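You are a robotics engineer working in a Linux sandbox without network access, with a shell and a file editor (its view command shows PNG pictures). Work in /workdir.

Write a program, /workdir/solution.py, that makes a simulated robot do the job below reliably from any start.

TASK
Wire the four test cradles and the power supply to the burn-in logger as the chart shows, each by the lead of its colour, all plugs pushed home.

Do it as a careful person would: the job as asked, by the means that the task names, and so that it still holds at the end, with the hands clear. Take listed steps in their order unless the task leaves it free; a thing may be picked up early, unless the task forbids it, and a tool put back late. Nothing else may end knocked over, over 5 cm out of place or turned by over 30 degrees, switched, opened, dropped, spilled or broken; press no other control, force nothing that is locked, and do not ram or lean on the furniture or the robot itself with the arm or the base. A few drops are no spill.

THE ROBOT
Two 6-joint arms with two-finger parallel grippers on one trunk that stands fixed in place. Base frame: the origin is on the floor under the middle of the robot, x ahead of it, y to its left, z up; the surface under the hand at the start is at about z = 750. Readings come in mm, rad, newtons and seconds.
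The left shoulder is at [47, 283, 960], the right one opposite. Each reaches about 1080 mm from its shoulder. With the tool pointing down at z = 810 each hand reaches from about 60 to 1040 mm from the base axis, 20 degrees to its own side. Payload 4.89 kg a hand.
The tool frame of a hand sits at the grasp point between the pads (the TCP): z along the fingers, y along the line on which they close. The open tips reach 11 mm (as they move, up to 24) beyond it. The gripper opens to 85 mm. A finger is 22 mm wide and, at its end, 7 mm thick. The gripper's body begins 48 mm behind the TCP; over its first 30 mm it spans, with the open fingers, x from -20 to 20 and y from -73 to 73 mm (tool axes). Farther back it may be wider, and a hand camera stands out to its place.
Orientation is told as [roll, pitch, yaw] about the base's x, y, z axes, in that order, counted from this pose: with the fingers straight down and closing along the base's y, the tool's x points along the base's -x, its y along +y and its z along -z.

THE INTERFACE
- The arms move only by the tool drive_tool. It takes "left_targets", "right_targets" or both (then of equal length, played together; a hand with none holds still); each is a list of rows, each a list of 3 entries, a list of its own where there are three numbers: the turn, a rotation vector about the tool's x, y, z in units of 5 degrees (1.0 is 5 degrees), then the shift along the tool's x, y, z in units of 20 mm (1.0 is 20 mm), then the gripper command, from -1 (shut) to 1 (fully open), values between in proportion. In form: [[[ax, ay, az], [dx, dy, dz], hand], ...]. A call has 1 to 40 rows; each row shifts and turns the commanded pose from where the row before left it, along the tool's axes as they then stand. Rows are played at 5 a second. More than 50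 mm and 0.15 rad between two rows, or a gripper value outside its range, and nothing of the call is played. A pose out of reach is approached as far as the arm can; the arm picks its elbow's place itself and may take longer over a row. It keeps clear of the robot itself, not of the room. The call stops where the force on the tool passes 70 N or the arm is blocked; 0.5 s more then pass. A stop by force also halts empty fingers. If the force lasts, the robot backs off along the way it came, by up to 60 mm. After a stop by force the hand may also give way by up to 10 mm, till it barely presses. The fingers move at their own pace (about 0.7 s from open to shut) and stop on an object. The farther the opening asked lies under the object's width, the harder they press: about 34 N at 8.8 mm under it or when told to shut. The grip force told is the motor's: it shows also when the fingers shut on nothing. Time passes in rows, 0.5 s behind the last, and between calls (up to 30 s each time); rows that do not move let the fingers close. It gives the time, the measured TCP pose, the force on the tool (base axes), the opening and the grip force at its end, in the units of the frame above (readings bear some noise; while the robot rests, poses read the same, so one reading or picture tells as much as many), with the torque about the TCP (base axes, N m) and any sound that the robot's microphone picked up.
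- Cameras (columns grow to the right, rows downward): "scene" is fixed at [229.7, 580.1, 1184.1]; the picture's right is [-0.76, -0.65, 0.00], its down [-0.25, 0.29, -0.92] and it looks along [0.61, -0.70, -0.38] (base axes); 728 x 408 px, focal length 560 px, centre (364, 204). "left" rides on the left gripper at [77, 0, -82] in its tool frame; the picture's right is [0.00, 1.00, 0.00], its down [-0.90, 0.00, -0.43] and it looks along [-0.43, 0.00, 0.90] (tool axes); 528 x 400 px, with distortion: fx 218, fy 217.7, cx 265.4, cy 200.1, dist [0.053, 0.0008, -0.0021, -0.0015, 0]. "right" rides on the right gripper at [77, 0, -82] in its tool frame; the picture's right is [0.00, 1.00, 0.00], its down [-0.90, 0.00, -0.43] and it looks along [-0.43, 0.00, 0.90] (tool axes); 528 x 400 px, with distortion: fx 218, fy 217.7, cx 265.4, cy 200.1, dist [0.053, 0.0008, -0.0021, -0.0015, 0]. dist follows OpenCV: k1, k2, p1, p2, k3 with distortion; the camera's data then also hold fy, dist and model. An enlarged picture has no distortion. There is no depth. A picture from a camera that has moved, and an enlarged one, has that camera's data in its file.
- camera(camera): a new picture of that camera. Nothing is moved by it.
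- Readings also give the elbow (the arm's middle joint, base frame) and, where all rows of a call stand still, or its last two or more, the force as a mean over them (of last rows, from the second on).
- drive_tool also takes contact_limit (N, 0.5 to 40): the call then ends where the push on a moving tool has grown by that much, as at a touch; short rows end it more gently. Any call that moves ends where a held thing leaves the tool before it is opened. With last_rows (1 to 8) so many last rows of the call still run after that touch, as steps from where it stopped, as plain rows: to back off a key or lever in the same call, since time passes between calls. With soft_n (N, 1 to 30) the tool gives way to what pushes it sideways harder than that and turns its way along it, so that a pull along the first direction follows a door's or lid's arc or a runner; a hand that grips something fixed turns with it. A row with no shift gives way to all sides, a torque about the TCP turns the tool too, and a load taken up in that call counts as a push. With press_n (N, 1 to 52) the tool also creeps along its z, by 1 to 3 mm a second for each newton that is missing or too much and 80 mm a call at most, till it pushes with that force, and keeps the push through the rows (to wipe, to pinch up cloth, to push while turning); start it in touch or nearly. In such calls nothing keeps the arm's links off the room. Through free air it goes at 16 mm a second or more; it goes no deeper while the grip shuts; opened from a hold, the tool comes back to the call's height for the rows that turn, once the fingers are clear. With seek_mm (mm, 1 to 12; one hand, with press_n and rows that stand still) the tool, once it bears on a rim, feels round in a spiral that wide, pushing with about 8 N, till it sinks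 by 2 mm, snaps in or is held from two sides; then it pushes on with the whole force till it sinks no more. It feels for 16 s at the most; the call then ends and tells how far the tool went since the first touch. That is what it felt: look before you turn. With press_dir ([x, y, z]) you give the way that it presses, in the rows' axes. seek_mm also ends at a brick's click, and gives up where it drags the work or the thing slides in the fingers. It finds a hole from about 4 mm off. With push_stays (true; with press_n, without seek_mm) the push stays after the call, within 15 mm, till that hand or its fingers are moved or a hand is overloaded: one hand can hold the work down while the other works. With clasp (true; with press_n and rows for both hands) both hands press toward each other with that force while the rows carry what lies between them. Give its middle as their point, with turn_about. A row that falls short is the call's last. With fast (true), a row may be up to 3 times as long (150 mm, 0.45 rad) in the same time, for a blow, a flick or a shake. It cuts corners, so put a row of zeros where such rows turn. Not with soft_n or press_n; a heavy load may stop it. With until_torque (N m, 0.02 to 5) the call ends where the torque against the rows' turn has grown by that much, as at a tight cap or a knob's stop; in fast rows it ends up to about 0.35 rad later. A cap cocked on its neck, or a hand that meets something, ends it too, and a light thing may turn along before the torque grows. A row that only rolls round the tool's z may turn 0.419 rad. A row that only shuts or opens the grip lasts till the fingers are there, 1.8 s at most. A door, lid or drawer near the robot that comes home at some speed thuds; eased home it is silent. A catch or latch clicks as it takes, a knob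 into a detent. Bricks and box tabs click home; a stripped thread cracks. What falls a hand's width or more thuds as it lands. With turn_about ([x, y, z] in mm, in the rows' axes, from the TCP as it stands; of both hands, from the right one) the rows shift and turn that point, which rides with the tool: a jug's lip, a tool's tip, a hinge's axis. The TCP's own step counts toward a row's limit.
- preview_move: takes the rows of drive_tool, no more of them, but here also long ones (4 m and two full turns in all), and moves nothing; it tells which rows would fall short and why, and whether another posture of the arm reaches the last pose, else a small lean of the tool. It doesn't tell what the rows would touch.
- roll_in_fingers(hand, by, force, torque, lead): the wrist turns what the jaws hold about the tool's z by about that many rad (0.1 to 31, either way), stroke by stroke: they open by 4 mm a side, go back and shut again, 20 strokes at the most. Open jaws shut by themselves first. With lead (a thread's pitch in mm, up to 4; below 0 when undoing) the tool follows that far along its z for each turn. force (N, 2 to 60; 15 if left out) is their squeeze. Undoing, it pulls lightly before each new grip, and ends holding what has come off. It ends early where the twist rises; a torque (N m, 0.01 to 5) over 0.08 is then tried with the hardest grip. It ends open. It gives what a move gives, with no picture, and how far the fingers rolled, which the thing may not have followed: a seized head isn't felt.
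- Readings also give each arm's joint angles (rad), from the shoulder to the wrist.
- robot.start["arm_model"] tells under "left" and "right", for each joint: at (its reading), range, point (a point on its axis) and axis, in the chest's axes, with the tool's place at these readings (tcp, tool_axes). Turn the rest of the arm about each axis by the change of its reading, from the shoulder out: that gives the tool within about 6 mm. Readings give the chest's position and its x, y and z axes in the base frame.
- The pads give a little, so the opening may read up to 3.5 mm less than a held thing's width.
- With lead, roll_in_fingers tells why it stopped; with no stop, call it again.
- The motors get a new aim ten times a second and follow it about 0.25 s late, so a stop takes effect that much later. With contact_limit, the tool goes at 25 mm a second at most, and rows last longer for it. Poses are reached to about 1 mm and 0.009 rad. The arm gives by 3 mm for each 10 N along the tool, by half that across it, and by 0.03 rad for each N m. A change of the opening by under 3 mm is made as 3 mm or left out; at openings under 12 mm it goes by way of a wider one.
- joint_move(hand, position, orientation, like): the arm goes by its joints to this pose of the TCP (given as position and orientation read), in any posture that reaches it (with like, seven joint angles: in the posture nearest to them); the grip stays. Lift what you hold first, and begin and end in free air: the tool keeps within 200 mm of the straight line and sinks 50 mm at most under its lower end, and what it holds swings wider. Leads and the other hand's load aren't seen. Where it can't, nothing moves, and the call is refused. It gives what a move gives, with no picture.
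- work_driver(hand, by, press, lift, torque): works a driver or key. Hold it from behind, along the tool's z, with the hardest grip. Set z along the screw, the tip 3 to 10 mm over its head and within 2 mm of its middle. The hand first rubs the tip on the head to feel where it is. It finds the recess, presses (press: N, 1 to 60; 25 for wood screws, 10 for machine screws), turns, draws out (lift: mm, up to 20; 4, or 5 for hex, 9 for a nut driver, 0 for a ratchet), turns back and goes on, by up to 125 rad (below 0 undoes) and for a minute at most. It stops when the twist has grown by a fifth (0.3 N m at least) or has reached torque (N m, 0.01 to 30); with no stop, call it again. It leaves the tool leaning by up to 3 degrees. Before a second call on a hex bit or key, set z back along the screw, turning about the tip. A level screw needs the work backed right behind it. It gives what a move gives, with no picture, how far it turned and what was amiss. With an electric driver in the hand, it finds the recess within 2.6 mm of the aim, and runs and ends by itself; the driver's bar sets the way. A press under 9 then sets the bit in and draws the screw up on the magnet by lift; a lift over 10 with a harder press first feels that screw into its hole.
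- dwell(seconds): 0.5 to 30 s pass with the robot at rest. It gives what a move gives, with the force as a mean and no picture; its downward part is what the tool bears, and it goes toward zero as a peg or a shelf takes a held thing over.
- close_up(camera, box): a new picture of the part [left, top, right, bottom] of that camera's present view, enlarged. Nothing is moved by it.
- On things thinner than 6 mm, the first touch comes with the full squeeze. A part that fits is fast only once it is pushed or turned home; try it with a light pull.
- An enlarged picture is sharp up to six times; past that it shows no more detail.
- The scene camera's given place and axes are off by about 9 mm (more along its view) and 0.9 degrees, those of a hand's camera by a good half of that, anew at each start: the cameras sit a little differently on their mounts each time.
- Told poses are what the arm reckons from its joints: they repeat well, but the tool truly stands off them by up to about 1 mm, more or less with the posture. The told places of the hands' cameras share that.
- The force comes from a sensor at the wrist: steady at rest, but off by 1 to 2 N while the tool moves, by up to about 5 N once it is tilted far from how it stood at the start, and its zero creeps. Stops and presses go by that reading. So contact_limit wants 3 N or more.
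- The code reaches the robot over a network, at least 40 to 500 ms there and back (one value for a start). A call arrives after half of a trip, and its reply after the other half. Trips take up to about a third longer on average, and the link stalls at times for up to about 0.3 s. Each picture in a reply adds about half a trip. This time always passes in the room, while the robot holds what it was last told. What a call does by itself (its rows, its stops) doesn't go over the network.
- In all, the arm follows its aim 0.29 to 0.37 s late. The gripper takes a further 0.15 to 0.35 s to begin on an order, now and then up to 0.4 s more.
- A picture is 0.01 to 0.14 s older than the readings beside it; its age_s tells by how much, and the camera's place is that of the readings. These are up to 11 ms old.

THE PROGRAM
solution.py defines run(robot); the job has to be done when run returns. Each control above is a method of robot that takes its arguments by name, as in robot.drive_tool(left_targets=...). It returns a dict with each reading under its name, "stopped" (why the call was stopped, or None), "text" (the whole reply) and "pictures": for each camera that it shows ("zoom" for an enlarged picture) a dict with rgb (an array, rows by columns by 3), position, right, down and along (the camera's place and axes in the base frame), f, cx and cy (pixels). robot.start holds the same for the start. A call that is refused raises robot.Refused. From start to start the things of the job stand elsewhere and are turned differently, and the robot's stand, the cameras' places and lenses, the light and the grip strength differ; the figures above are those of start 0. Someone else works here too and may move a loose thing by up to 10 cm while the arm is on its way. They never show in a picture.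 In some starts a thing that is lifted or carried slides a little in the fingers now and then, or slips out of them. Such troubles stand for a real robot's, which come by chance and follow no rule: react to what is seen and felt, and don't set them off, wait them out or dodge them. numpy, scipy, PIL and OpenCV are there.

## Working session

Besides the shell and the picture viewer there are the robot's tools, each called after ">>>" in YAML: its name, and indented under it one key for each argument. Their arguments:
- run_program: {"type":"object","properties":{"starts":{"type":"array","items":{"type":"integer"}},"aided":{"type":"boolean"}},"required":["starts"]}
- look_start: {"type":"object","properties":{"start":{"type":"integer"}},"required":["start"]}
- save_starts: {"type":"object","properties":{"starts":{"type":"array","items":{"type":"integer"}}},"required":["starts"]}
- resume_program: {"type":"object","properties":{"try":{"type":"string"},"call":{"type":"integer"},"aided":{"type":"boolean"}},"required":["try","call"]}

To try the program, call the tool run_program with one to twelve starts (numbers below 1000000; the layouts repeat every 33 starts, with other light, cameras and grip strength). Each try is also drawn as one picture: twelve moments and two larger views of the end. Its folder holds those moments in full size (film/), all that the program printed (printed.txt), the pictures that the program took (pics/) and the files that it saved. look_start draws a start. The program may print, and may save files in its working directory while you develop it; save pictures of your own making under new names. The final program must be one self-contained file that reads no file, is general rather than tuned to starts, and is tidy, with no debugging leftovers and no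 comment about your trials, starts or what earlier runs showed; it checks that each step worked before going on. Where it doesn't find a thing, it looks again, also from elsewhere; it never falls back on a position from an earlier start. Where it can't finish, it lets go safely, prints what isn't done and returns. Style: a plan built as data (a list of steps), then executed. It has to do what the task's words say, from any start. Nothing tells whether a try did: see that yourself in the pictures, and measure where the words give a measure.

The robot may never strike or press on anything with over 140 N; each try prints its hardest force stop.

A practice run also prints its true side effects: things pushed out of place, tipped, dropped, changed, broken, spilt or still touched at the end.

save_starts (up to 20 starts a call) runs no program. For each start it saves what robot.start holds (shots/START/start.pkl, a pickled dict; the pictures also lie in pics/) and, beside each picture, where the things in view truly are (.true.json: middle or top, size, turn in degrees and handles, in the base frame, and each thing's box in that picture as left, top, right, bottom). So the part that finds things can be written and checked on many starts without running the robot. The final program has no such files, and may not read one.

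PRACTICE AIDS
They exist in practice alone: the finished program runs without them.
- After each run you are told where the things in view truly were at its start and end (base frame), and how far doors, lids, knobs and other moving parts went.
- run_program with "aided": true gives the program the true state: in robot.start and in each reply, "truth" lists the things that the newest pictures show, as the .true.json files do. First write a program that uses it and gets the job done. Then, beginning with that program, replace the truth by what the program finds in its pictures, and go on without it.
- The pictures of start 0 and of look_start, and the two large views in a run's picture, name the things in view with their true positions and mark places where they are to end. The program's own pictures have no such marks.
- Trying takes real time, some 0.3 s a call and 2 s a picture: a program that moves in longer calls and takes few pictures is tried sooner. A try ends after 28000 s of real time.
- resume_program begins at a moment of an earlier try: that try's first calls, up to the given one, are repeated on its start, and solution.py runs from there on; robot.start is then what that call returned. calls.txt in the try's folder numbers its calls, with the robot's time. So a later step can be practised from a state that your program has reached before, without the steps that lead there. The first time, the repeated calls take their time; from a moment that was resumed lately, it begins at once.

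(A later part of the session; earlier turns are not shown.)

>>> run_program:
  starts: [547,548,549,550,551,552,553,554,555,556,557,558]

```text
start 547: the program ran to its end; ended at 853 s after 398 calls; force stops 0; side effects: none; picture: runs/040_start547/film.png
truly, at the start (base frame, mm): black lead middle [825.0, 73.0, 752.0]; round black plug middle [828.0, 295.0, 754.0], turned -1.0 degrees; round black plug middle [823.0, -148.0, 754.0], turned 179.0 degrees; red lead middle [781.0, -92.0, 752.0]; narrow red plug middle [780.0, 128.0, 754.0], turned 0.0 degrees; wide red plug middle [782.0, -314.0, 754.0], turned -180.0 degrees; blue lead middle [741.0, 114.0, 752.0]; narrow blue plug middle [731.0, 334.0, 754.0], turned 3.0 degrees; wide blue plug middle [751.0, -108.0, 754.0], turned -177.0 degrees; yellow lead middle [699.0, -65.0, 752.0]; wide yellow plug middle [653.0, 152.0, 754.0], turned 12.0 degrees; narrow yellow plug middle [744.0, -280.0, 754.0], turned -168.0 degrees; white lead middle [721.0, 15.0, 752.0]; wide white plug middle [706.0, 236.0, 754.0], turned 3.0 degrees; narrow white plug middle [752.0, -202.0, 754.0], turned -168.0 degrees; scroll wheel middle [920.0, 260.0, 830.0], turned to -0.0 degrees (shut 0.0, open 360.0)
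truly, at the end (base frame, mm): black lead middle [757.0, 207.0, 769.0]; round black plug middle [842.0, 360.0, 791.0], turned -90.0 degrees; round black plug middle [842.0, 55.0, 792.0], turned -90.0 degrees; red lead middle [752.0, 114.0, 768.0]; narrow red plug middle [840.0, 260.0, 791.0], turned -90.0 degrees; wide red plug middle [841.0, -28.0, 792.0], turned -90.0 degrees; blue lead middle [730.0, 77.0, 769.0]; narrow blue plug middle [840.0, 155.0, 792.0], turned -90.0 degrees; wide blue plug middle [841.0, 11.0, 792.0], turned -90.0 degrees; yellow lead middle [727.0, -151.0, 771.0]; wide yellow plug middle [841.0, -106.0, 792.0], turned -90.0 degrees; narrow yellow plug middle [840.0, -205.0, 792.0], turned -90.0 degrees; white lead middle [741.0, -187.0, 770.0]; wide white plug middle [841.0, -67.0, 792.0], turned -90.0 degrees; narrow white plug middle [840.0, -310.0, 792.0], turned -90.0 degrees; scroll wheel middle [920.0, -205.0, 830.0], turned to -0.0 degrees (shut 0.0, open 360.0)
truly, parts that move: scroll wheel turns from 0 (shut) to 360 (open) degrees: -0 at the start, -0 to -0 on the way, -0 at the end; right mouse button turns from 0 (shut) to 1 (open) degrees: -0 at the start, -0 to -0 on the way, -0 at the end; left mouse button turns from 0 (shut) to 1 (open) degrees: -0 at the start, -0 to -0 on the way, -0 at the end; yellow thumb button slides from 0 (shut) to 1 (open) mm: -0 at the start, -0 to -0 on the way, -0 at the end

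start 548: the program ran to its end; ended at 848 s after 399 calls; force stops 0; side effects: none; picture: runs/040_start548/film.png
truly, at the start (base frame, mm): black lead middle [804.0, 22.0, 752.0]; round black plug middle [775.0, 242.0, 754.0], turned 8.0 degrees; round black plug middle [834.0, -197.0, 754.0], turned -172.0 degrees; red lead middle [768.0, -115.0, 752.0]; narrow red plug middle [758.0, 105.0, 754.0], turned 3.0 degrees; wide red plug middle [778.0, -336.0, 754.0], turned -177.0 degrees; blue lead middle [732.0, -33.0, 752.0]; narrow blue plug middle [726.0, 188.0, 754.0], turned 1.0 degrees; wide blue plug middle [737.0, -254.0, 754.0], turned -179.0 degrees; yellow lead middle [677.0, -163.0, 752.0]; wide yellow plug middle [627.0, 52.0, 754.0], turned 7.0 degrees; narrow yellow plug middle [740.0, -374.0, 754.0], turned -165.0 degrees; white lead middle [673.0, -118.0, 753.0]; wide white plug middle [710.0, 100.0, 754.0], turned -7.0 degrees; narrow white plug middle [652.0, -336.0, 754.0], turned 173.0 degrees; scroll wheel middle [920.0, -410.0, 830.0], turned to -0.0 degrees (shut 0.0, open 360.0)
truly, at the end (base frame, mm): black lead middle [757.0, 107.0, 769.0]; round black plug middle [842.0, 260.0, 792.0], turned -90.0 degrees; round black plug middle [842.0, -45.0, 792.0], turned -90.0 degrees; red lead middle [752.0, 14.0, 768.0]; narrow red plug middle [840.0, 160.0, 792.0], turned -90.0 degrees; wide red plug middle [841.0, -128.0, 792.0], turned -90.0 degrees; blue lead middle [730.0, -23.0, 770.0]; narrow blue plug middle [840.0, 54.0, 792.0], turned -90.0 degrees; wide blue plug middle [841.0, -89.0, 792.0], turned -90.0 degrees; yellow lead middle [727.0, -253.0, 769.0]; wide yellow plug middle [841.0, -206.0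, 792.0], turned -90.0 degrees; narrow yellow plug middle [840.0, -305.0, 792.0], turned -90.0 degrees; white lead middle [740.0, -285.0, 774.0]; wide white plug middle [841.0, -167.0, 792.0], turned -90.0 degrees; narrow white plug middle [840.0, -410.0, 792.0], turned -90.0 degrees; scroll wheel middle [920.0, -305.0, 830.0], turned to -0.0 degrees (shut 0.0, open 360.0)
truly, parts that move: scroll wheel turns from 0 (shut) to 360 (open) degrees: -0 at the start, -0 to -0 on the way, -0 at the end; right mouse button turns from 0 (shut) to 1 (open) degrees: -0 at the start, -0 to -0 on the way, -0 at the end; left mouse button turns from 0 (shut) to 1 (open) degrees: -0 at the start, -0 to -0 on the way, -0 at the end; yellow thumb button slides from 0 (shut) to 1 (open) mm: -0 at the start, -0 to -0 on the way, -0 at the end

start 549: the program ran to its end; ended at 966 s after 427 calls; force stops 0; side effects: none; picture: runs/040_start549/film.png
truly, at the start (base frame, mm): black lead middle [851.0, -118.0, 752.0]; round black plug middle [851.0, 102.0, 754.0], turned -2.0 degrees; round black plug middle [859.0, -338.0, 754.0], turned 179.0 degrees; red lead middle [837.0, -223.0, 753.0]; narrow red plug middle [874.0, -7.0, 754.0], turned -11.0 degrees; wide red plug middle [804.0, -442.0, 754.0], turned 171.0 degrees; blue lead middle [729.0, -163.0, 752.0]; narrow blue plug middle [668.0, 48.0, 754.0], turned 17.0 degrees; wide blue plug middle [797.0, -374.0, 754.0], turned -163.0 degrees; yellow lead middle [763.0, -233.0, 754.0]; wide yellow plug middle [762.0, -19.0, 754.0], turned 14.0 degrees; narrow yellow plug middle [728.0, -447.0, 754.0], turned 178.0 degrees; white lead middle [798.0, -35.0, 752.0]; wide white plug middle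 [837.0, 181.0, 754.0], turned -15.0 degrees; narrow white plug middle [721.0, -236.0, 755.0], turned 143.0 degrees; scroll wheel middle [970.0, -355.0, 830.0], turned to -0.0 degrees (shut 0.0, open 360.0)
truly, at the end (base frame, mm): black lead middle [807.0, 56.0, 771.0]; round black plug middle [892.0, 210.0, 792.0], turned -90.0 degrees; round black plug middle [892.0, -95.0, 792.0], turned -90.0 degrees; red lead middle [802.0, -32.0, 768.0]; narrow red plug middle [890.0, 109.0, 792.0], turned -89.0 degrees; wide red plug middle [891.0, -178.0, 792.0], turned -90.0 degrees; blue lead middle [780.0, -73.0, 770.0]; narrow blue plug middle [890.0, 4.0, 792.0], turned -90.0 degrees; wide blue plug middle [891.0, -139.0, 792.0], turned -90.0 degrees; yellow lead middle [777.0, -302.0, 771.0]; wide yellow plug middle [891.0, -256.0, 792.0], turned -90.0 degrees; narrow yellow plug middle [890.0, -356.0, 792.0], turned -90.0 degrees; white lead middle [791.0, -336.0, 769.0]; wide white plug middle [891.0, -217.0, 792.0], turned -90.0 degrees; narrow white plug middle [890.0, -461.0, 792.0], turned -90.0 degrees; scroll wheel middle [970.0, -355.0, 830.0], turned to -0.0 degrees (shut 0.0, open 360.0)
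truly, parts that move: scroll wheel turns from 0 (shut) to 360 (open) degrees: -0 at the start, -0 to -0 on the way, -0 at the end; right mouse button turns from 0 (shut) to 1 (open) degrees: -0 at the start, -0 to -0 on the way, -0 at the end; left mouse button turns from 0 (shut) to 1 (open) degrees: -0 at the start, -0 to -0 on the way, -0 at the end

start 550: the program ran to its end; ended at 819 s after 392 calls; force stops 0; side effects: none; picture: runs/040_start550/film.png
truly, at the start (base frame, mm): black lead middle [802.0, 18.0, 752.0]; round black plug middle [810.0, 240.0, 754.0], turned -2.0 degrees; round black plug middle [795.0, -204.0, 754.0], turned 178.0 degrees; red lead middle [819.0, -85.0, 752.0]; narrow red plug middle [820.0, 135.0, 754.0], turned 0.0 degrees; wide red plug middle [817.0, -306.0, 754.0], turned 180.0 degrees; blue lead middle [747.0, 18.0, 752.0]; narrow blue plug middle [747.0, 239.0, 754.0], turned 0.0 degrees; wide blue plug middle [746.0, -203.0, 754.0], turned 180.0 degrees; yellow lead middle [682.0, -138.0, 753.0]; wide yellow plug middle [717.0, 80.0, 754.0], turned -7.0 degrees; narrow yellow plug middle [658.0, -355.0, 754.0], turned -177.0 degrees; white lead middle [674.0, -71.0, 752.0]; wide white plug middle [680.0, 149.0, 754.0], turned 0.0 degrees; narrow white plug middle [682.0, -289.0, 754.0], turned 178.0 degrees; scroll wheel middle [921.0, 210.0, 830.0], turned to -0.0 degrees (shut 0.0, open 360.0)
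truly, at the end (base frame, mm): black lead middle [757.0, 157.0, 770.0]; round black plug middle [842.0, 310.0, 792.0], turned -90.0 degrees; round black plug middle [842.0, 5.0, 792.0], turned -90.0 degrees; red lead middle [752.0, 64.0, 769.0]; narrow red plug middle [840.0, 209.0, 792.0], turned -90.0 degrees; wide red plug middle [841.0, -78.0, 792.0], turned -90.0 degrees; blue lead middle [730.0, 27.0, 770.0]; narrow blue plug middle [840.0, 104.0, 792.0], turned -90.0 degrees; wide blue plug middle [841.0, -39.0, 792.0], turned -90.0 degrees; yellow lead middle [727.0, -203.0, 770.0]; wide yellow plug middle [841.0, -156.0, 791.0], turned -90.0 degrees; narrow yellow plug middle [840.0, -255.0, 792.0], turned -90.0 degrees; white lead middle [741.0, -238.0, 770.0]; wide white plug middle [841.0, -117.0, 792.0], turned -90.0 degrees; narrow white plug middle [840.0, -360.0, 792.0], turned -91.0 degrees; scroll wheel middle [920.0, -255.0, 830.0], turned to -0.0 degrees (shut 0.0, open 360.0)
truly, parts that move: scroll wheel turns from 0 (shut) to 360 (open) degrees: -0 at the start, -0 to -0 on the way, -0 at the end; right mouse button turns from 0 (shut) to 1 (open) degrees: -0 at the start, -0 to -0 on the way, -0 at the end; left mouse button turns from 0 (shut) to 1 (open) degrees: -0 at the start, -0 to -0 on the way, -0 at the end

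start 551: the program ran to its end; ended at 750 s after 381 calls; force stops 0; side effects: none; picture: runs/040_start551/film.png
truly, at the start (base frame, mm): black lead middle [807.0, 88.0, 752.0]; round black plug middle [807.0, 310.0, 754.0], turned 0.0 degrees; round black plug middle [807.0, -134.0, 754.0], turned -180.0 degrees; red lead middle [783.0, -28.0, 752.0]; narrow red plug middle [768.0, 192.0, 754.0], turned 4.0 degrees; wide red plug middle [797.0, -249.0, 754.0], turned -176.0 degrees; blue lead middle [748.0, 38.0, 752.0]; narrow blue plug middle [746.0, 258.0, 754.0], turned 0.0 degrees; wide blue plug middle [748.0, -184.0, 754.0], turned -180.0 degrees; yellow lead middle [710.0, -35.0, 752.0]; wide yellow plug middle [708.0, 186.0, 757.0], turned 2.0 degrees; narrow yellow plug middle [711.0, -255.0, 754.0], turned -179.0 degrees; white lead middle [694.0, 38.0, 752.0]; wide white plug middle [704.0, 260.0, 754.0], turned -3.0 degrees; narrow white plug middle [684.0, -182.0, 754.0], turned 177.0 degrees; scroll wheel middle [921.0, 260.0, 830.0], turned to -0.0 degrees (shut 0.0, open 360.0)
truly, at the end (base frame, mm): black lead middle [758.0, 207.0, 769.0]; round black plug middle [842.0, 360.0, 792.0], turned -90.0 degrees; round black plug middle [842.0, 55.0, 792.0], turned -90.0 degrees; red lead middle [752.0, 114.0, 769.0]; narrow red plug middle [840.0, 259.0, 792.0], turned -90.0 degrees; wide red plug middle [841.0, -28.0, 792.0], turned -90.0 degrees; blue lead middle [730.0, 77.0, 770.0]; narrow blue plug middle [840.0, 154.0, 792.0], turned -90.0 degrees; wide blue plug middle [841.0, 10.0, 792.0], turned -90.0 degrees; yellow lead middle [727.0, -151.0, 770.0]; wide yellow plug middle [841.0, -106.0, 792.0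], turned -90.0 degrees; narrow yellow plug middle [840.0, -206.0, 791.0], turned -90.0 degrees; white lead middle [741.0, -187.0, 770.0]; wide white plug middle [841.0, -67.0, 792.0], turned -90.0 degrees; narrow white plug middle [840.0, -310.0, 792.0], turned -90.0 degrees; scroll wheel middle [921.0, 260.0, 830.0], turned to -0.0 degrees (shut 0.0, open 360.0)
truly, parts that move: scroll wheel turns from 0 (shut) to 360 (open) degrees: -0 at the start, -0 to -0 on the way, -0 at the end; right mouse button turns from 0 (shut) to 1 (open) degrees: -0 at the start, -0 to -0 on the way, -0 at the end; left mouse button turns from 0 (shut) to 1 (open) degrees: -0 at the start, -0 to -0 on the way, -0 at the end; yellow thumb button slides from 0 (shut) to 1 (open) mm: -0 at the start, -0 to -0 on the way, -0 at the end

start 552: the program ran to its end; ended at 702 s after 388 calls; force stops 0; side effects: none; picture: runs/040_start552/film.png
truly, at the start (base frame, mm): black lead middle [805.0, 123.0, 753.0]; round black plug middle [805.0, 345.0, 754.0], turned 0.0 degrees; round black plug middle [824.0, -97.0, 755.0], turned -167.0 degrees; red lead middle [810.0, 42.0, 752.0]; narrow red plug middle [818.0, 262.0, 754.0], turned -2.0 degrees; wide red plug middle [799.0, -180.0, 754.0], turned 178.0 degrees; blue lead middle [730.0, 71.0, 752.0]; narrow blue plug middle [713.0, 290.0, 754.0], turned 4.0 degrees; wide blue plug middle [745.0, -150.0, 754.0], turned -176.0 degrees; yellow lead middle [709.0, -165.0, 752.0]; wide yellow plug middle [717.0, 56.0, 754.0], turned -2.0 degrees; narrow yellow plug middle [701.0, -385.0, 754.0], turned 178.0 degrees; white lead middle [670.0, 105.0, 752.0]; wide white plug middle [653.0, 326.0,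 754.0], turned 4.0 degrees; narrow white plug middle [688.0, -115.0, 754.0], turned -176.0 degrees; scroll wheel middle [921.0, 260.0, 830.0], turned to -0.0 degrees (shut 0.0, open 360.0)
truly, at the end (base frame, mm): black lead middle [757.0, 207.0, 769.0]; round black plug middle [842.0, 360.0, 791.0], turned -90.0 degrees; round black plug middle [842.0, 55.0, 792.0], turned -90.0 degrees; red lead middle [752.0, 114.0, 768.0]; narrow red plug middle [840.0, 259.0, 791.0], turned -90.0 degrees; wide red plug middle [841.0, -28.0, 792.0], turned -90.0 degrees; blue lead middle [730.0, 77.0, 770.0]; narrow blue plug middle [840.0, 154.0, 792.0], turned -90.0 degrees; wide blue plug middle [841.0, 10.0, 791.0], turned -90.0 degrees; yellow lead middle [727.0, -151.0, 771.0]; wide yellow plug middle [841.0, -106.0, 792.0], turned -90.0 degrees; narrow yellow plug middle [840.0, -205.0, 792.0], turned -90.0 degrees; white lead middle [741.0, -187.0, 770.0]; wide white plug middle [841.0, -67.0, 792.0], turned -90.0 degrees; narrow white plug middle [840.0, -310.0, 792.0], turned -90.0 degrees; scroll wheel middle [920.0, -205.0, 830.0], turned to -0.0 degrees (shut 0.0, open 360.0)
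truly, parts that move: scroll wheel turns from 0 (shut) to 360 (open) degrees: -0 at the start, -0 to -0 on the way, -0 at the end; right mouse button turns from 0 (shut) to 1 (open) degrees: -0 at the start, -0 to -0 on the way, -0 at the end; left mouse button turns from 0 (shut) to 1 (open) degrees: -0 at the start, -0 to -0 on the way, -0 at the end

start 553: the program ran to its end; ended at 937 s after 394 calls; force stops 0; side effects: none; picture: runs/040_start553/film.png
truly, at the start (base frame, mm): black lead middle [810.0, -39.0, 752.0]; round black plug middle [820.0, 182.0, 754.0], turned -3.0 degrees; round black plug middle [799.0, -261.0, 754.0], turned 177.0 degrees; red lead middle [759.0, -146.0, 752.0]; narrow red plug middle [762.0, 74.0, 754.0], turned -1.0 degrees; wide red plug middle [755.0, -368.0, 754.0], turned 179.0 degrees; blue lead middle [734.0, -78.0, 752.0]; narrow blue plug middle [726.0, 143.0, 754.0], turned 2.0 degrees; wide blue plug middle [741.0, -299.0, 754.0], turned -178.0 degrees; yellow lead middle [685.0, -178.0, 753.0]; wide yellow plug middle [708.0, 40.0, 754.0], turned -8.0 degrees; narrow yellow plug middle [652.0, -394.0, 754.0], turned 176.0 degrees; white lead middle [660.0, -165.0, 752.0]; wide white plug middle [639.0, 53.0, 754.0], turned 7.0 degrees; narrow white plug middle [686.0, -379.0, 754.0], turned 175.0 degrees; scroll wheel middle [921.0, 160.0, 830.0], turned to -0.0 degrees (shut 0.0, open 360.0)
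truly, at the end (base frame, mm): black lead middle [757.0, 107.0, 769.0]; round black plug middle [842.0, 260.0, 791.0], turned -90.0 degrees; round black plug middle [842.0, -45.0, 792.0], turned -90.0 degrees; red lead middle [752.0, 14.0, 769.0]; narrow red plug middle [840.0, 159.0, 792.0], turned -90.0 degrees; wide red plug middle [841.0, -128.0, 792.0], turned -90.0 degrees; blue lead middle [730.0, -23.0, 770.0]; narrow blue plug middle [840.0, 54.0, 792.0], turned -90.0 degrees; wide blue plug middle [841.0, -89.0, 792.0], turned -90.0 degrees; yellow lead middle [727.0, -251.0, 771.0]; wide yellow plug middle [841.0, -206.0, 792.0], turned -90.0 degrees; narrow yellow plug middle [840.0, -305.0, 792.0], turned -90.0 degrees; white lead middle [741.0, -288.0, 769.0]; wide white plug middle [841.0, -167.0, 792.0], turned -90.0 degrees; narrow white plug middle [840.0, -410.0, 791.0], turned -90.0 degrees; scroll wheel middle [921.0, 160.0, 830.0], turned to -0.0 degrees (shut 0.0, open 360.0)
truly, parts that move: scroll wheel turns from 0 (shut) to 360 (open) degrees: -0 at the start, -0 to -0 on the way, -0 at the end; right mouse button turns from 0 (shut) to 1 (open) degrees: -0 at the start, -0 to -0 on the way, -0 at the end; left mouse button turns from 0 (shut) to 1 (open) degrees: -0 at the start, -0 to -0 on the way, -0 at the end

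start 554: the program ran to its end; ended at 946 s after 429 calls; force stops 0; side effects: none; picture: runs/040_start554/film.png
truly, at the start (base frame, mm): black lead middle [799.0, 25.0, 754.0]; round black plug middle [799.0, 246.0, 754.0], turned 0.0 degrees; round black plug middle [827.0, -193.0, 754.0], turned -163.0 degrees; red lead middle [798.0, -164.0, 753.0]; narrow red plug middle [820.0, 54.0, 755.0], turned -8.0 degrees; wide red plug middle [780.0, -384.0, 754.0], turned 175.0 degrees; blue lead middle [804.0, -51.0, 754.0]; narrow blue plug middle [820.0, 168.0, 754.0], turned -4.0 degrees; wide blue plug middle [818.0, -268.0, 755.0], turned -163.0 degrees; yellow lead middle [726.0, -75.0, 752.0]; wide yellow plug middle [720.0, 147.0, 754.0], turned 2.0 degrees; narrow yellow plug middle [732.0, -295.0, 754.0], turned -178.0 degrees; white lead middle [689.0, 84.0, 752.0]; wide white plug middle [736.0, 301.0, 754.0], turned -12.0 degrees; narrow white plug middle [643.0, -131.0, 754.0], turned 168.0 degrees; scroll wheel middle [921.0, 105.0, 830.0], turned to -0.0 degrees (shut 0.0, open 360.0)
truly, at the end (base frame, mm): black lead middle [758.0, 157.0, 769.0]; round black plug middle [842.0, 310.0, 792.0], turned -90.0 degrees; round black plug middle [842.0, 5.0, 792.0], turned -90.0 degrees; red lead middle [752.0, 64.0, 769.0]; narrow red plug middle [840.0, 209.0, 792.0], turned -90.0 degrees; wide red plug middle [841.0, -78.0, 792.0], turned -90.0 degrees; blue lead middle [730.0, 26.0, 770.0]; narrow blue plug middle [840.0, 104.0, 792.0], turned -90.0 degrees; wide blue plug middle [841.0, -39.0, 792.0], turned -90.0 degrees; yellow lead middle [727.0, -201.0, 770.0]; wide yellow plug middle [841.0, -156.0,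 792.0], turned -90.0 degrees; narrow yellow plug middle [840.0, -255.0, 791.0], turned -90.0 degrees; white lead middle [741.0, -237.0, 770.0]; wide white plug middle [841.0, -117.0, 792.0], turned -90.0 degrees; narrow white plug middle [840.0, -360.0, 792.0], turned -90.0 degrees; scroll wheel middle [920.0, -255.0, 830.0], turned to -0.0 degrees (shut 0.0, open 360.0)
truly, parts that move: scroll wheel turns from 0 (shut) to 360 (open) degrees: -0 at the start, -0 to -0 on the way, -0 at the end; right mouse button turns from 0 (shut) to 1 (open) degrees: -0 at the start, -0 to -0 on the way, -0 at the end; left mouse button turns from 0 (shut) to 1 (open) degrees: -0 at the start, -0 to -0 on the way, -0 at the end

start 555: the program ran to its end; ended at 826 s after 409 calls; force stops 0; side effects: none; picture: runs/040_start555/film.png
truly, at the start (base frame, mm): black lead middle [785.0, 64.0, 752.0]; round black plug middle [776.0, 286.0, 754.0], turned 2.0 degrees; round black plug middle [793.0, -157.0, 754.0], turned -178.0 degrees; red lead middle [760.0, -89.0, 752.0]; narrow red plug middle [766.0, 131.0, 754.0], turned -2.0 degrees; wide red plug middle [754.0, -310.0, 754.0], turned 178.0 degrees; blue lead middle [746.0, 45.0, 752.0]; narrow blue plug middle [747.0, 265.0, 754.0], turned 0.0 degrees; wide blue plug middle [745.0, -176.0, 754.0], turned 180.0 degrees; yellow lead middle [817.0, -33.0, 752.0]; wide yellow plug middle [823.0, 189.0, 754.0], turned -2.0 degrees; narrow yellow plug middle [810.0, -253.0, 754.0], turned 178.0 degrees; white lead middle [667.0, 77.0, 752.0]; wide white plug middle [699.0, 296.0, 754.0], turned -8.0 degrees; narrow white plug middle [636.0, -142.0, 754.0], turned 172.0 degrees; scroll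 wheel middle [920.0, -255.0, 830.0], turned to -0.0 degrees (shut 0.0, open 360.0)
truly, at the end (base frame, mm): black lead middle [757.0, 157.0, 769.0]; round black plug middle [842.0, 310.0, 792.0], turned -90.0 degrees; round black plug middle [842.0, 5.0, 792.0], turned -90.0 degrees; red lead middle [752.0, 64.0, 769.0]; narrow red plug middle [840.0, 209.0, 792.0], turned -90.0 degrees; wide red plug middle [841.0, -78.0, 792.0], turned -90.0 degrees; blue lead middle [730.0, 27.0, 769.0]; narrow blue plug middle [840.0, 104.0, 792.0], turned -90.0 degrees; wide blue plug middle [841.0, -39.0, 792.0], turned -90.0 degrees; yellow lead middle [727.0, -201.0, 771.0]; wide yellow plug middle [841.0, -156.0, 792.0], turned -90.0 degrees; narrow yellow plug middle [840.0, -255.0, 792.0], turned -90.0 degrees; white lead middle [741.0, -237.0, 770.0]; wide white plug middle [841.0, -117.0, 792.0], turned -90.0 degrees; narrow white plug middle [840.0, -360.0, 792.0], turned -90.0 degrees; scroll wheel middle [921.0, 210.0, 830.0], turned to -0.0 degrees (shut 0.0, open 360.0)
truly, parts that move: scroll wheel turns from 0 (shut) to 360 (open) degrees: -0 at the start, -0 to -0 on the way, -0 at the end; right mouse button turns from 0 (shut) to 1 (open) degrees: -0 at the start, -0 to -0 on the way, -0 at the end; left mouse button turns from 0 (shut) to 1 (open) degrees: -0 at the start, -0 to -0 on the way, -0 at the end

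start 556: the program ran to its end; ended at 788 s after 384 calls; force stops 0; side effects: none; picture: runs/040_start556/film.png
truly, at the start (base frame, mm): black lead middle [794.0, -37.0, 752.0]; round black plug middle [797.0, 177.0, 754.0], turned -14.0 degrees; round black plug middle [825.0, -253.0, 754.0], turned 177.0 degrees; red lead middle [788.0, -123.0, 753.0]; narrow red plug middle [820.0, 92.0, 754.0], turned -14.0 degrees; wide red plug middle [779.0, -344.0, 754.0], turned 172.0 degrees; blue lead middle [747.0, -30.0, 752.0]; narrow blue plug middle [752.0, 190.0, 754.0], turned -1.0 degrees; wide blue plug middle [741.0, -252.0, 754.0], turned 179.0 degrees; yellow lead middle [690.0, -242.0, 752.0]; wide yellow plug middle [707.0, -21.0, 754.0], turned -4.0 degrees; narrow yellow plug middle [674.0, -461.0, 754.0], turned 176.0 degrees; white lead middle [678.0, -191.0, 753.0]; wide white plug middle [632.0, 24.0, 754.0], turned 14.0 degrees; narrow white plug middle [735.0, -402.0, 754.0], turned -170.0 degrees
truly, at the end (base frame, mm): black lead middle [757.0, 57.0, 769.0]; round black plug middle [842.0, 210.0, 792.0], turned -90.0 degrees; round black plug middle [842.0, -95.0, 791.0], turned -90.0 degrees; red lead middle [752.0, -36.0, 769.0]; narrow red plug middle [840.0, 109.0, 792.0], turned -90.0 degrees; wide red plug middle [841.0, -178.0, 792.0], turned -90.0 degrees; blue lead middle [730.0, -74.0, 770.0]; narrow blue plug middle [840.0, 4.0, 792.0], turned -90.0 degrees; wide blue plug middle [841.0, -139.0, 792.0], turned -90.0 degrees; yellow lead middle [727.0, -304.0, 769.0]; wide yellow plug middle [841.0, -256.0, 792.0], turned -90.0 degrees; narrow yellow plug middle [840.0, -356.0, 791.0], turned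 -90.0 degrees; white lead middle [740.0, -335.0, 773.0]; wide white plug middle [841.0, -217.0, 792.0], turned -90.0 degrees; narrow white plug middle [840.0, -461.0, 791.0], turned -90.0 degrees; scroll wheel middle [921.0, 110.0, 830.0], turned to -0.0 degrees (shut 0.0, open 360.0)
truly, parts that move: right mouse button turns from 0 (shut) to 1 (open) degrees: -0 at the start, -0 to -0 on the way, -0 at the end; scroll wheel turns from 0 (shut) to 360 (open) degrees: -0 at the start, -0 to -0 on the way, -0 at the end; left mouse button turns from 0 (shut) to 1 (open) degrees: -0 at the start, -0 to -0 on the way, -0 at the end

start 557: the program ran to its end; ended at 752 s after 402 calls; force stops 0; side effects: none; picture: runs/040_start557/film.png
truly, at the start (base frame, mm): black lead middle [822.0, 98.0, 752.0]; round black plug middle [813.0, 320.0, 754.0], turned 2.0 degrees; round black plug middle [830.0, -123.0, 754.0], turned -178.0 degrees; red lead middle [765.0, 36.0, 752.0]; narrow red plug middle [758.0, 257.0, 754.0], turned 2.0 degrees; wide red plug middle [771.0, -185.0, 754.0], turned -178.0 degrees; blue lead middle [779.0, 119.0, 752.0]; narrow blue plug middle [768.0, 339.0, 754.0], turned 3.0 degrees; wide blue plug middle [789.0, -102.0, 754.0], turned -177.0 degrees; yellow lead middle [675.0, 11.0, 752.0]; wide yellow plug middle [699.0, 231.0, 754.0], turned -6.0 degrees; narrow yellow plug middle [650.0, -208.0, 754.0], turned 174.0 degrees; white lead middle [656.0, 144.0, 752.0]; wide white plug middle [666.0, 365.0, 754.0], turned -2.0 degrees; narrow white plug middle [648.0, -76.0, 754.0], turned 178.0 degrees; scroll wheel middle [921.0, 310.0, 830.0], turned to -0.0 degrees (shut 0.0, open 360.0)
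truly, at the end (base frame, mm): black lead middle [757.0, 257.0, 770.0]; round black plug middle [842.0, 410.0, 792.0], turned -90.0 degrees; round black plug middle [842.0, 105.0, 792.0], turned -90.0 degrees; red lead middle [752.0, 164.0, 769.0]; narrow red plug middle [840.0, 310.0, 792.0], turned -90.0 degrees; wide red plug middle [841.0, 21.0, 792.0], turned -90.0 degrees; blue lead middle [730.0, 127.0, 770.0]; narrow blue plug middle [840.0, 204.0, 792.0], turned -90.0 degrees; wide blue plug middle [841.0, 60.0, 792.0], turned -90.0 degrees; yellow lead middle [727.0, -102.0, 770.0]; wide yellow plug middle [841.0, -56.0, 792.0], turned -90.0 degrees; narrow yellow plug middle [840.0, -155.0, 792.0], turned -90.0 degrees; white lead middle [741.0, -137.0, 770.0]; wide white plug middle [841.0, -17.0, 792.0], turned -90.0 degrees; narrow white plug middle [840.0, -260.0, 792.0], turned -90.0 degrees; scroll wheel middle [920.0, -155.0, 830.0], turned to -0.0 degrees (shut 0.0, open 360.0)
truly, parts that move: scroll wheel turns from 0 (shut) to 360 (open) degrees: -0 at the start, -0 to -0 on the way, -0 at the end; right mouse button turns from 0 (shut) to 1 (open) degrees: -0 at the start, -0 to -0 on the way, -0 at the end; left mouse button turns from 0 (shut) to 1 (open) degrees: -0 at the start, -0 to -0 on the way, -0 at the end

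start 558: the program ran to its end; ended at 779 s after 399 calls; force stops 0; side effects: none; picture: runs/040_start558/film.png
truly, at the start (base frame, mm): black lead middle [818.0, -74.0, 752.0]; round black plug middle [815.0, 148.0, 754.0], turned 1.0 degrees; round black plug middle [821.0, -295.0, 754.0], turned -179.0 degrees; red lead middle [788.0, -151.0, 752.0]; narrow red plug middle [763.0, 68.0, 754.0], turned 6.0 degrees; wide red plug middle [811.0, -371.0, 754.0], turned -174.0 degrees; blue lead middle [707.0, -79.0, 753.0]; narrow blue plug middle [651.0, 133.0, 754.0], turned 7.0 degrees; wide blue plug middle [778.0, -288.0, 754.0], turned -161.0 degrees; yellow lead middle [728.0, -147.0, 752.0]; wide yellow plug middle [707.0, 73.0, 754.0], turned 5.0 degrees; narrow yellow plug middle [747.0, -366.0, 754.0], turned -170.0 degrees; white lead middle [673.0, -13.0, 753.0]; wide white plug middle [695.0, 206.0, 754.0], turned -1.0 degrees; narrow white plug middle [688.0, -228.0, 754.0], turned -166.0 degrees; scroll wheel middle [920.0, -360.0, 830.0], turned to -0.0 degrees (shut 0.0, open 360.0)
truly, at the end (base frame, mm): black lead middle [758.0, 157.0, 769.0]; round black plug middle [842.0, 310.0, 791.0], turned -90.0 degrees; round black plug middle [842.0, 5.0, 792.0], turned -90.0 degrees; red lead middle [752.0, 64.0, 769.0]; narrow red plug middle [840.0, 210.0, 792.0], turned -90.0 degrees; wide red plug middle [841.0, -78.0, 792.0], turned -90.0 degrees; blue lead middle [730.0, 30.0, 770.0]; narrow blue plug middle [840.0, 104.0, 792.0], turned -90.0 degrees; wide blue plug middle [841.0, -39.0, 792.0], turned -90.0 degrees; yellow lead middle [728.0, -204.0, 769.0]; wide yellow plug middle [841.0, -156.0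, 792.0], turned -90.0 degrees; narrow yellow plug middle [840.0, -255.0, 792.0], turned -90.0 degrees; white lead middle [740.0, -235.0, 774.0]; wide white plug middle [841.0, -117.0, 792.0], turned -90.0 degrees; narrow white plug middle [840.0, -360.0, 792.0], turned -90.0 degrees; scroll wheel middle [920.0, -255.0, 830.0], turned to -0.0 degrees (shut 0.0, open 360.0)
truly, parts that move: scroll wheel turns from 0 (shut) to 360 (open) degrees: -0 at the start, -0 to -0 on the way, -0 at the end; right mouse button turns from 0 (shut) to 1 (open) degrees: -0 at the start, -0 to -0 on the way, -0 at the end; left mouse button turns from 0 (shut) to 1 (open) degrees: -0 at the start, -0 to -0 on the way, -0 at the end; yellow thumb button slides from 0 (shut) to 1 (open) mm: -0 at the start, -0 to -0 on the way, -0 at the end
```

```bash
cd /workdir; md5sum solution.py; cat src/*.py | md5sum; wc -c runs/040_*/printed.txt; grep -n -i -E 'open\(|pickle|imwrite|imread|truth|debug|TODO|trial|start [0-9]' solution.py; grep -n '^import\|^from' solution.py; grep -n 'print(' solution.py; ls runs | grep -E 'start5(59|[6-9][0-9])$'
```

```text
83812ee993269b559cef794e62bb9b9e  solution.py
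83812ee993269b559cef794e62bb9b9e  -
0 runs/040_start547/printed.txt
0 runs/040_start548/printed.txt
0 runs/040_start549/printed.txt
0 runs/040_start550/printed.txt
0 runs/040_start551/printed.txt
0 runs/040_start552/printed.txt
0 runs/040_start553/printed.txt
0 runs/040_start554/printed.txt
0 runs/040_start555/printed.txt
0 runs/040_start556/printed.txt
0 runs/040_start557/printed.txt
0 runs/040_start558/printed.txt
0 total
331:        return lambda trial: ((self.pixels(trial, self.points) - edge) * normal).sum(1)[found]
346:        fit = least_squares(lambda trial: np.concatenate([match(trial) for match in matches]),
11:import functools
12:import itertools
13:import math
14:from collections import Counter, defaultdict, namedtuple
16:import cv2
17:import numpy as np
18:from scipy.ndimage import distance_transform_edt, gaussian_filter, map_coordinates, maximum_filter
19:from scipy.optimize import least_squares, linear_sum_assignment
20:from scipy.spatial.transform import Rotation
21:from scipy.stats import theilslopes
632:    def footprint(self, plug, margin):
1281:        own = bench.footprint(plug, 2.3)
1288:            across = there & bench.footprint(plug, -1.5)
1300:                loose = np.maximum(loose, bench.footprint(other, 0) * PLUG_HEIGHT)
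1728:                print(f"setback with the {step.colour} lead: {trouble}")
1745:        print(f"stopped: {trouble}")
1748:        print("not done: no lead is plugged in")
1751:            print(f"not done: a {end.socket.kind.name} plug of the {colour} lead is not in its socket")
```

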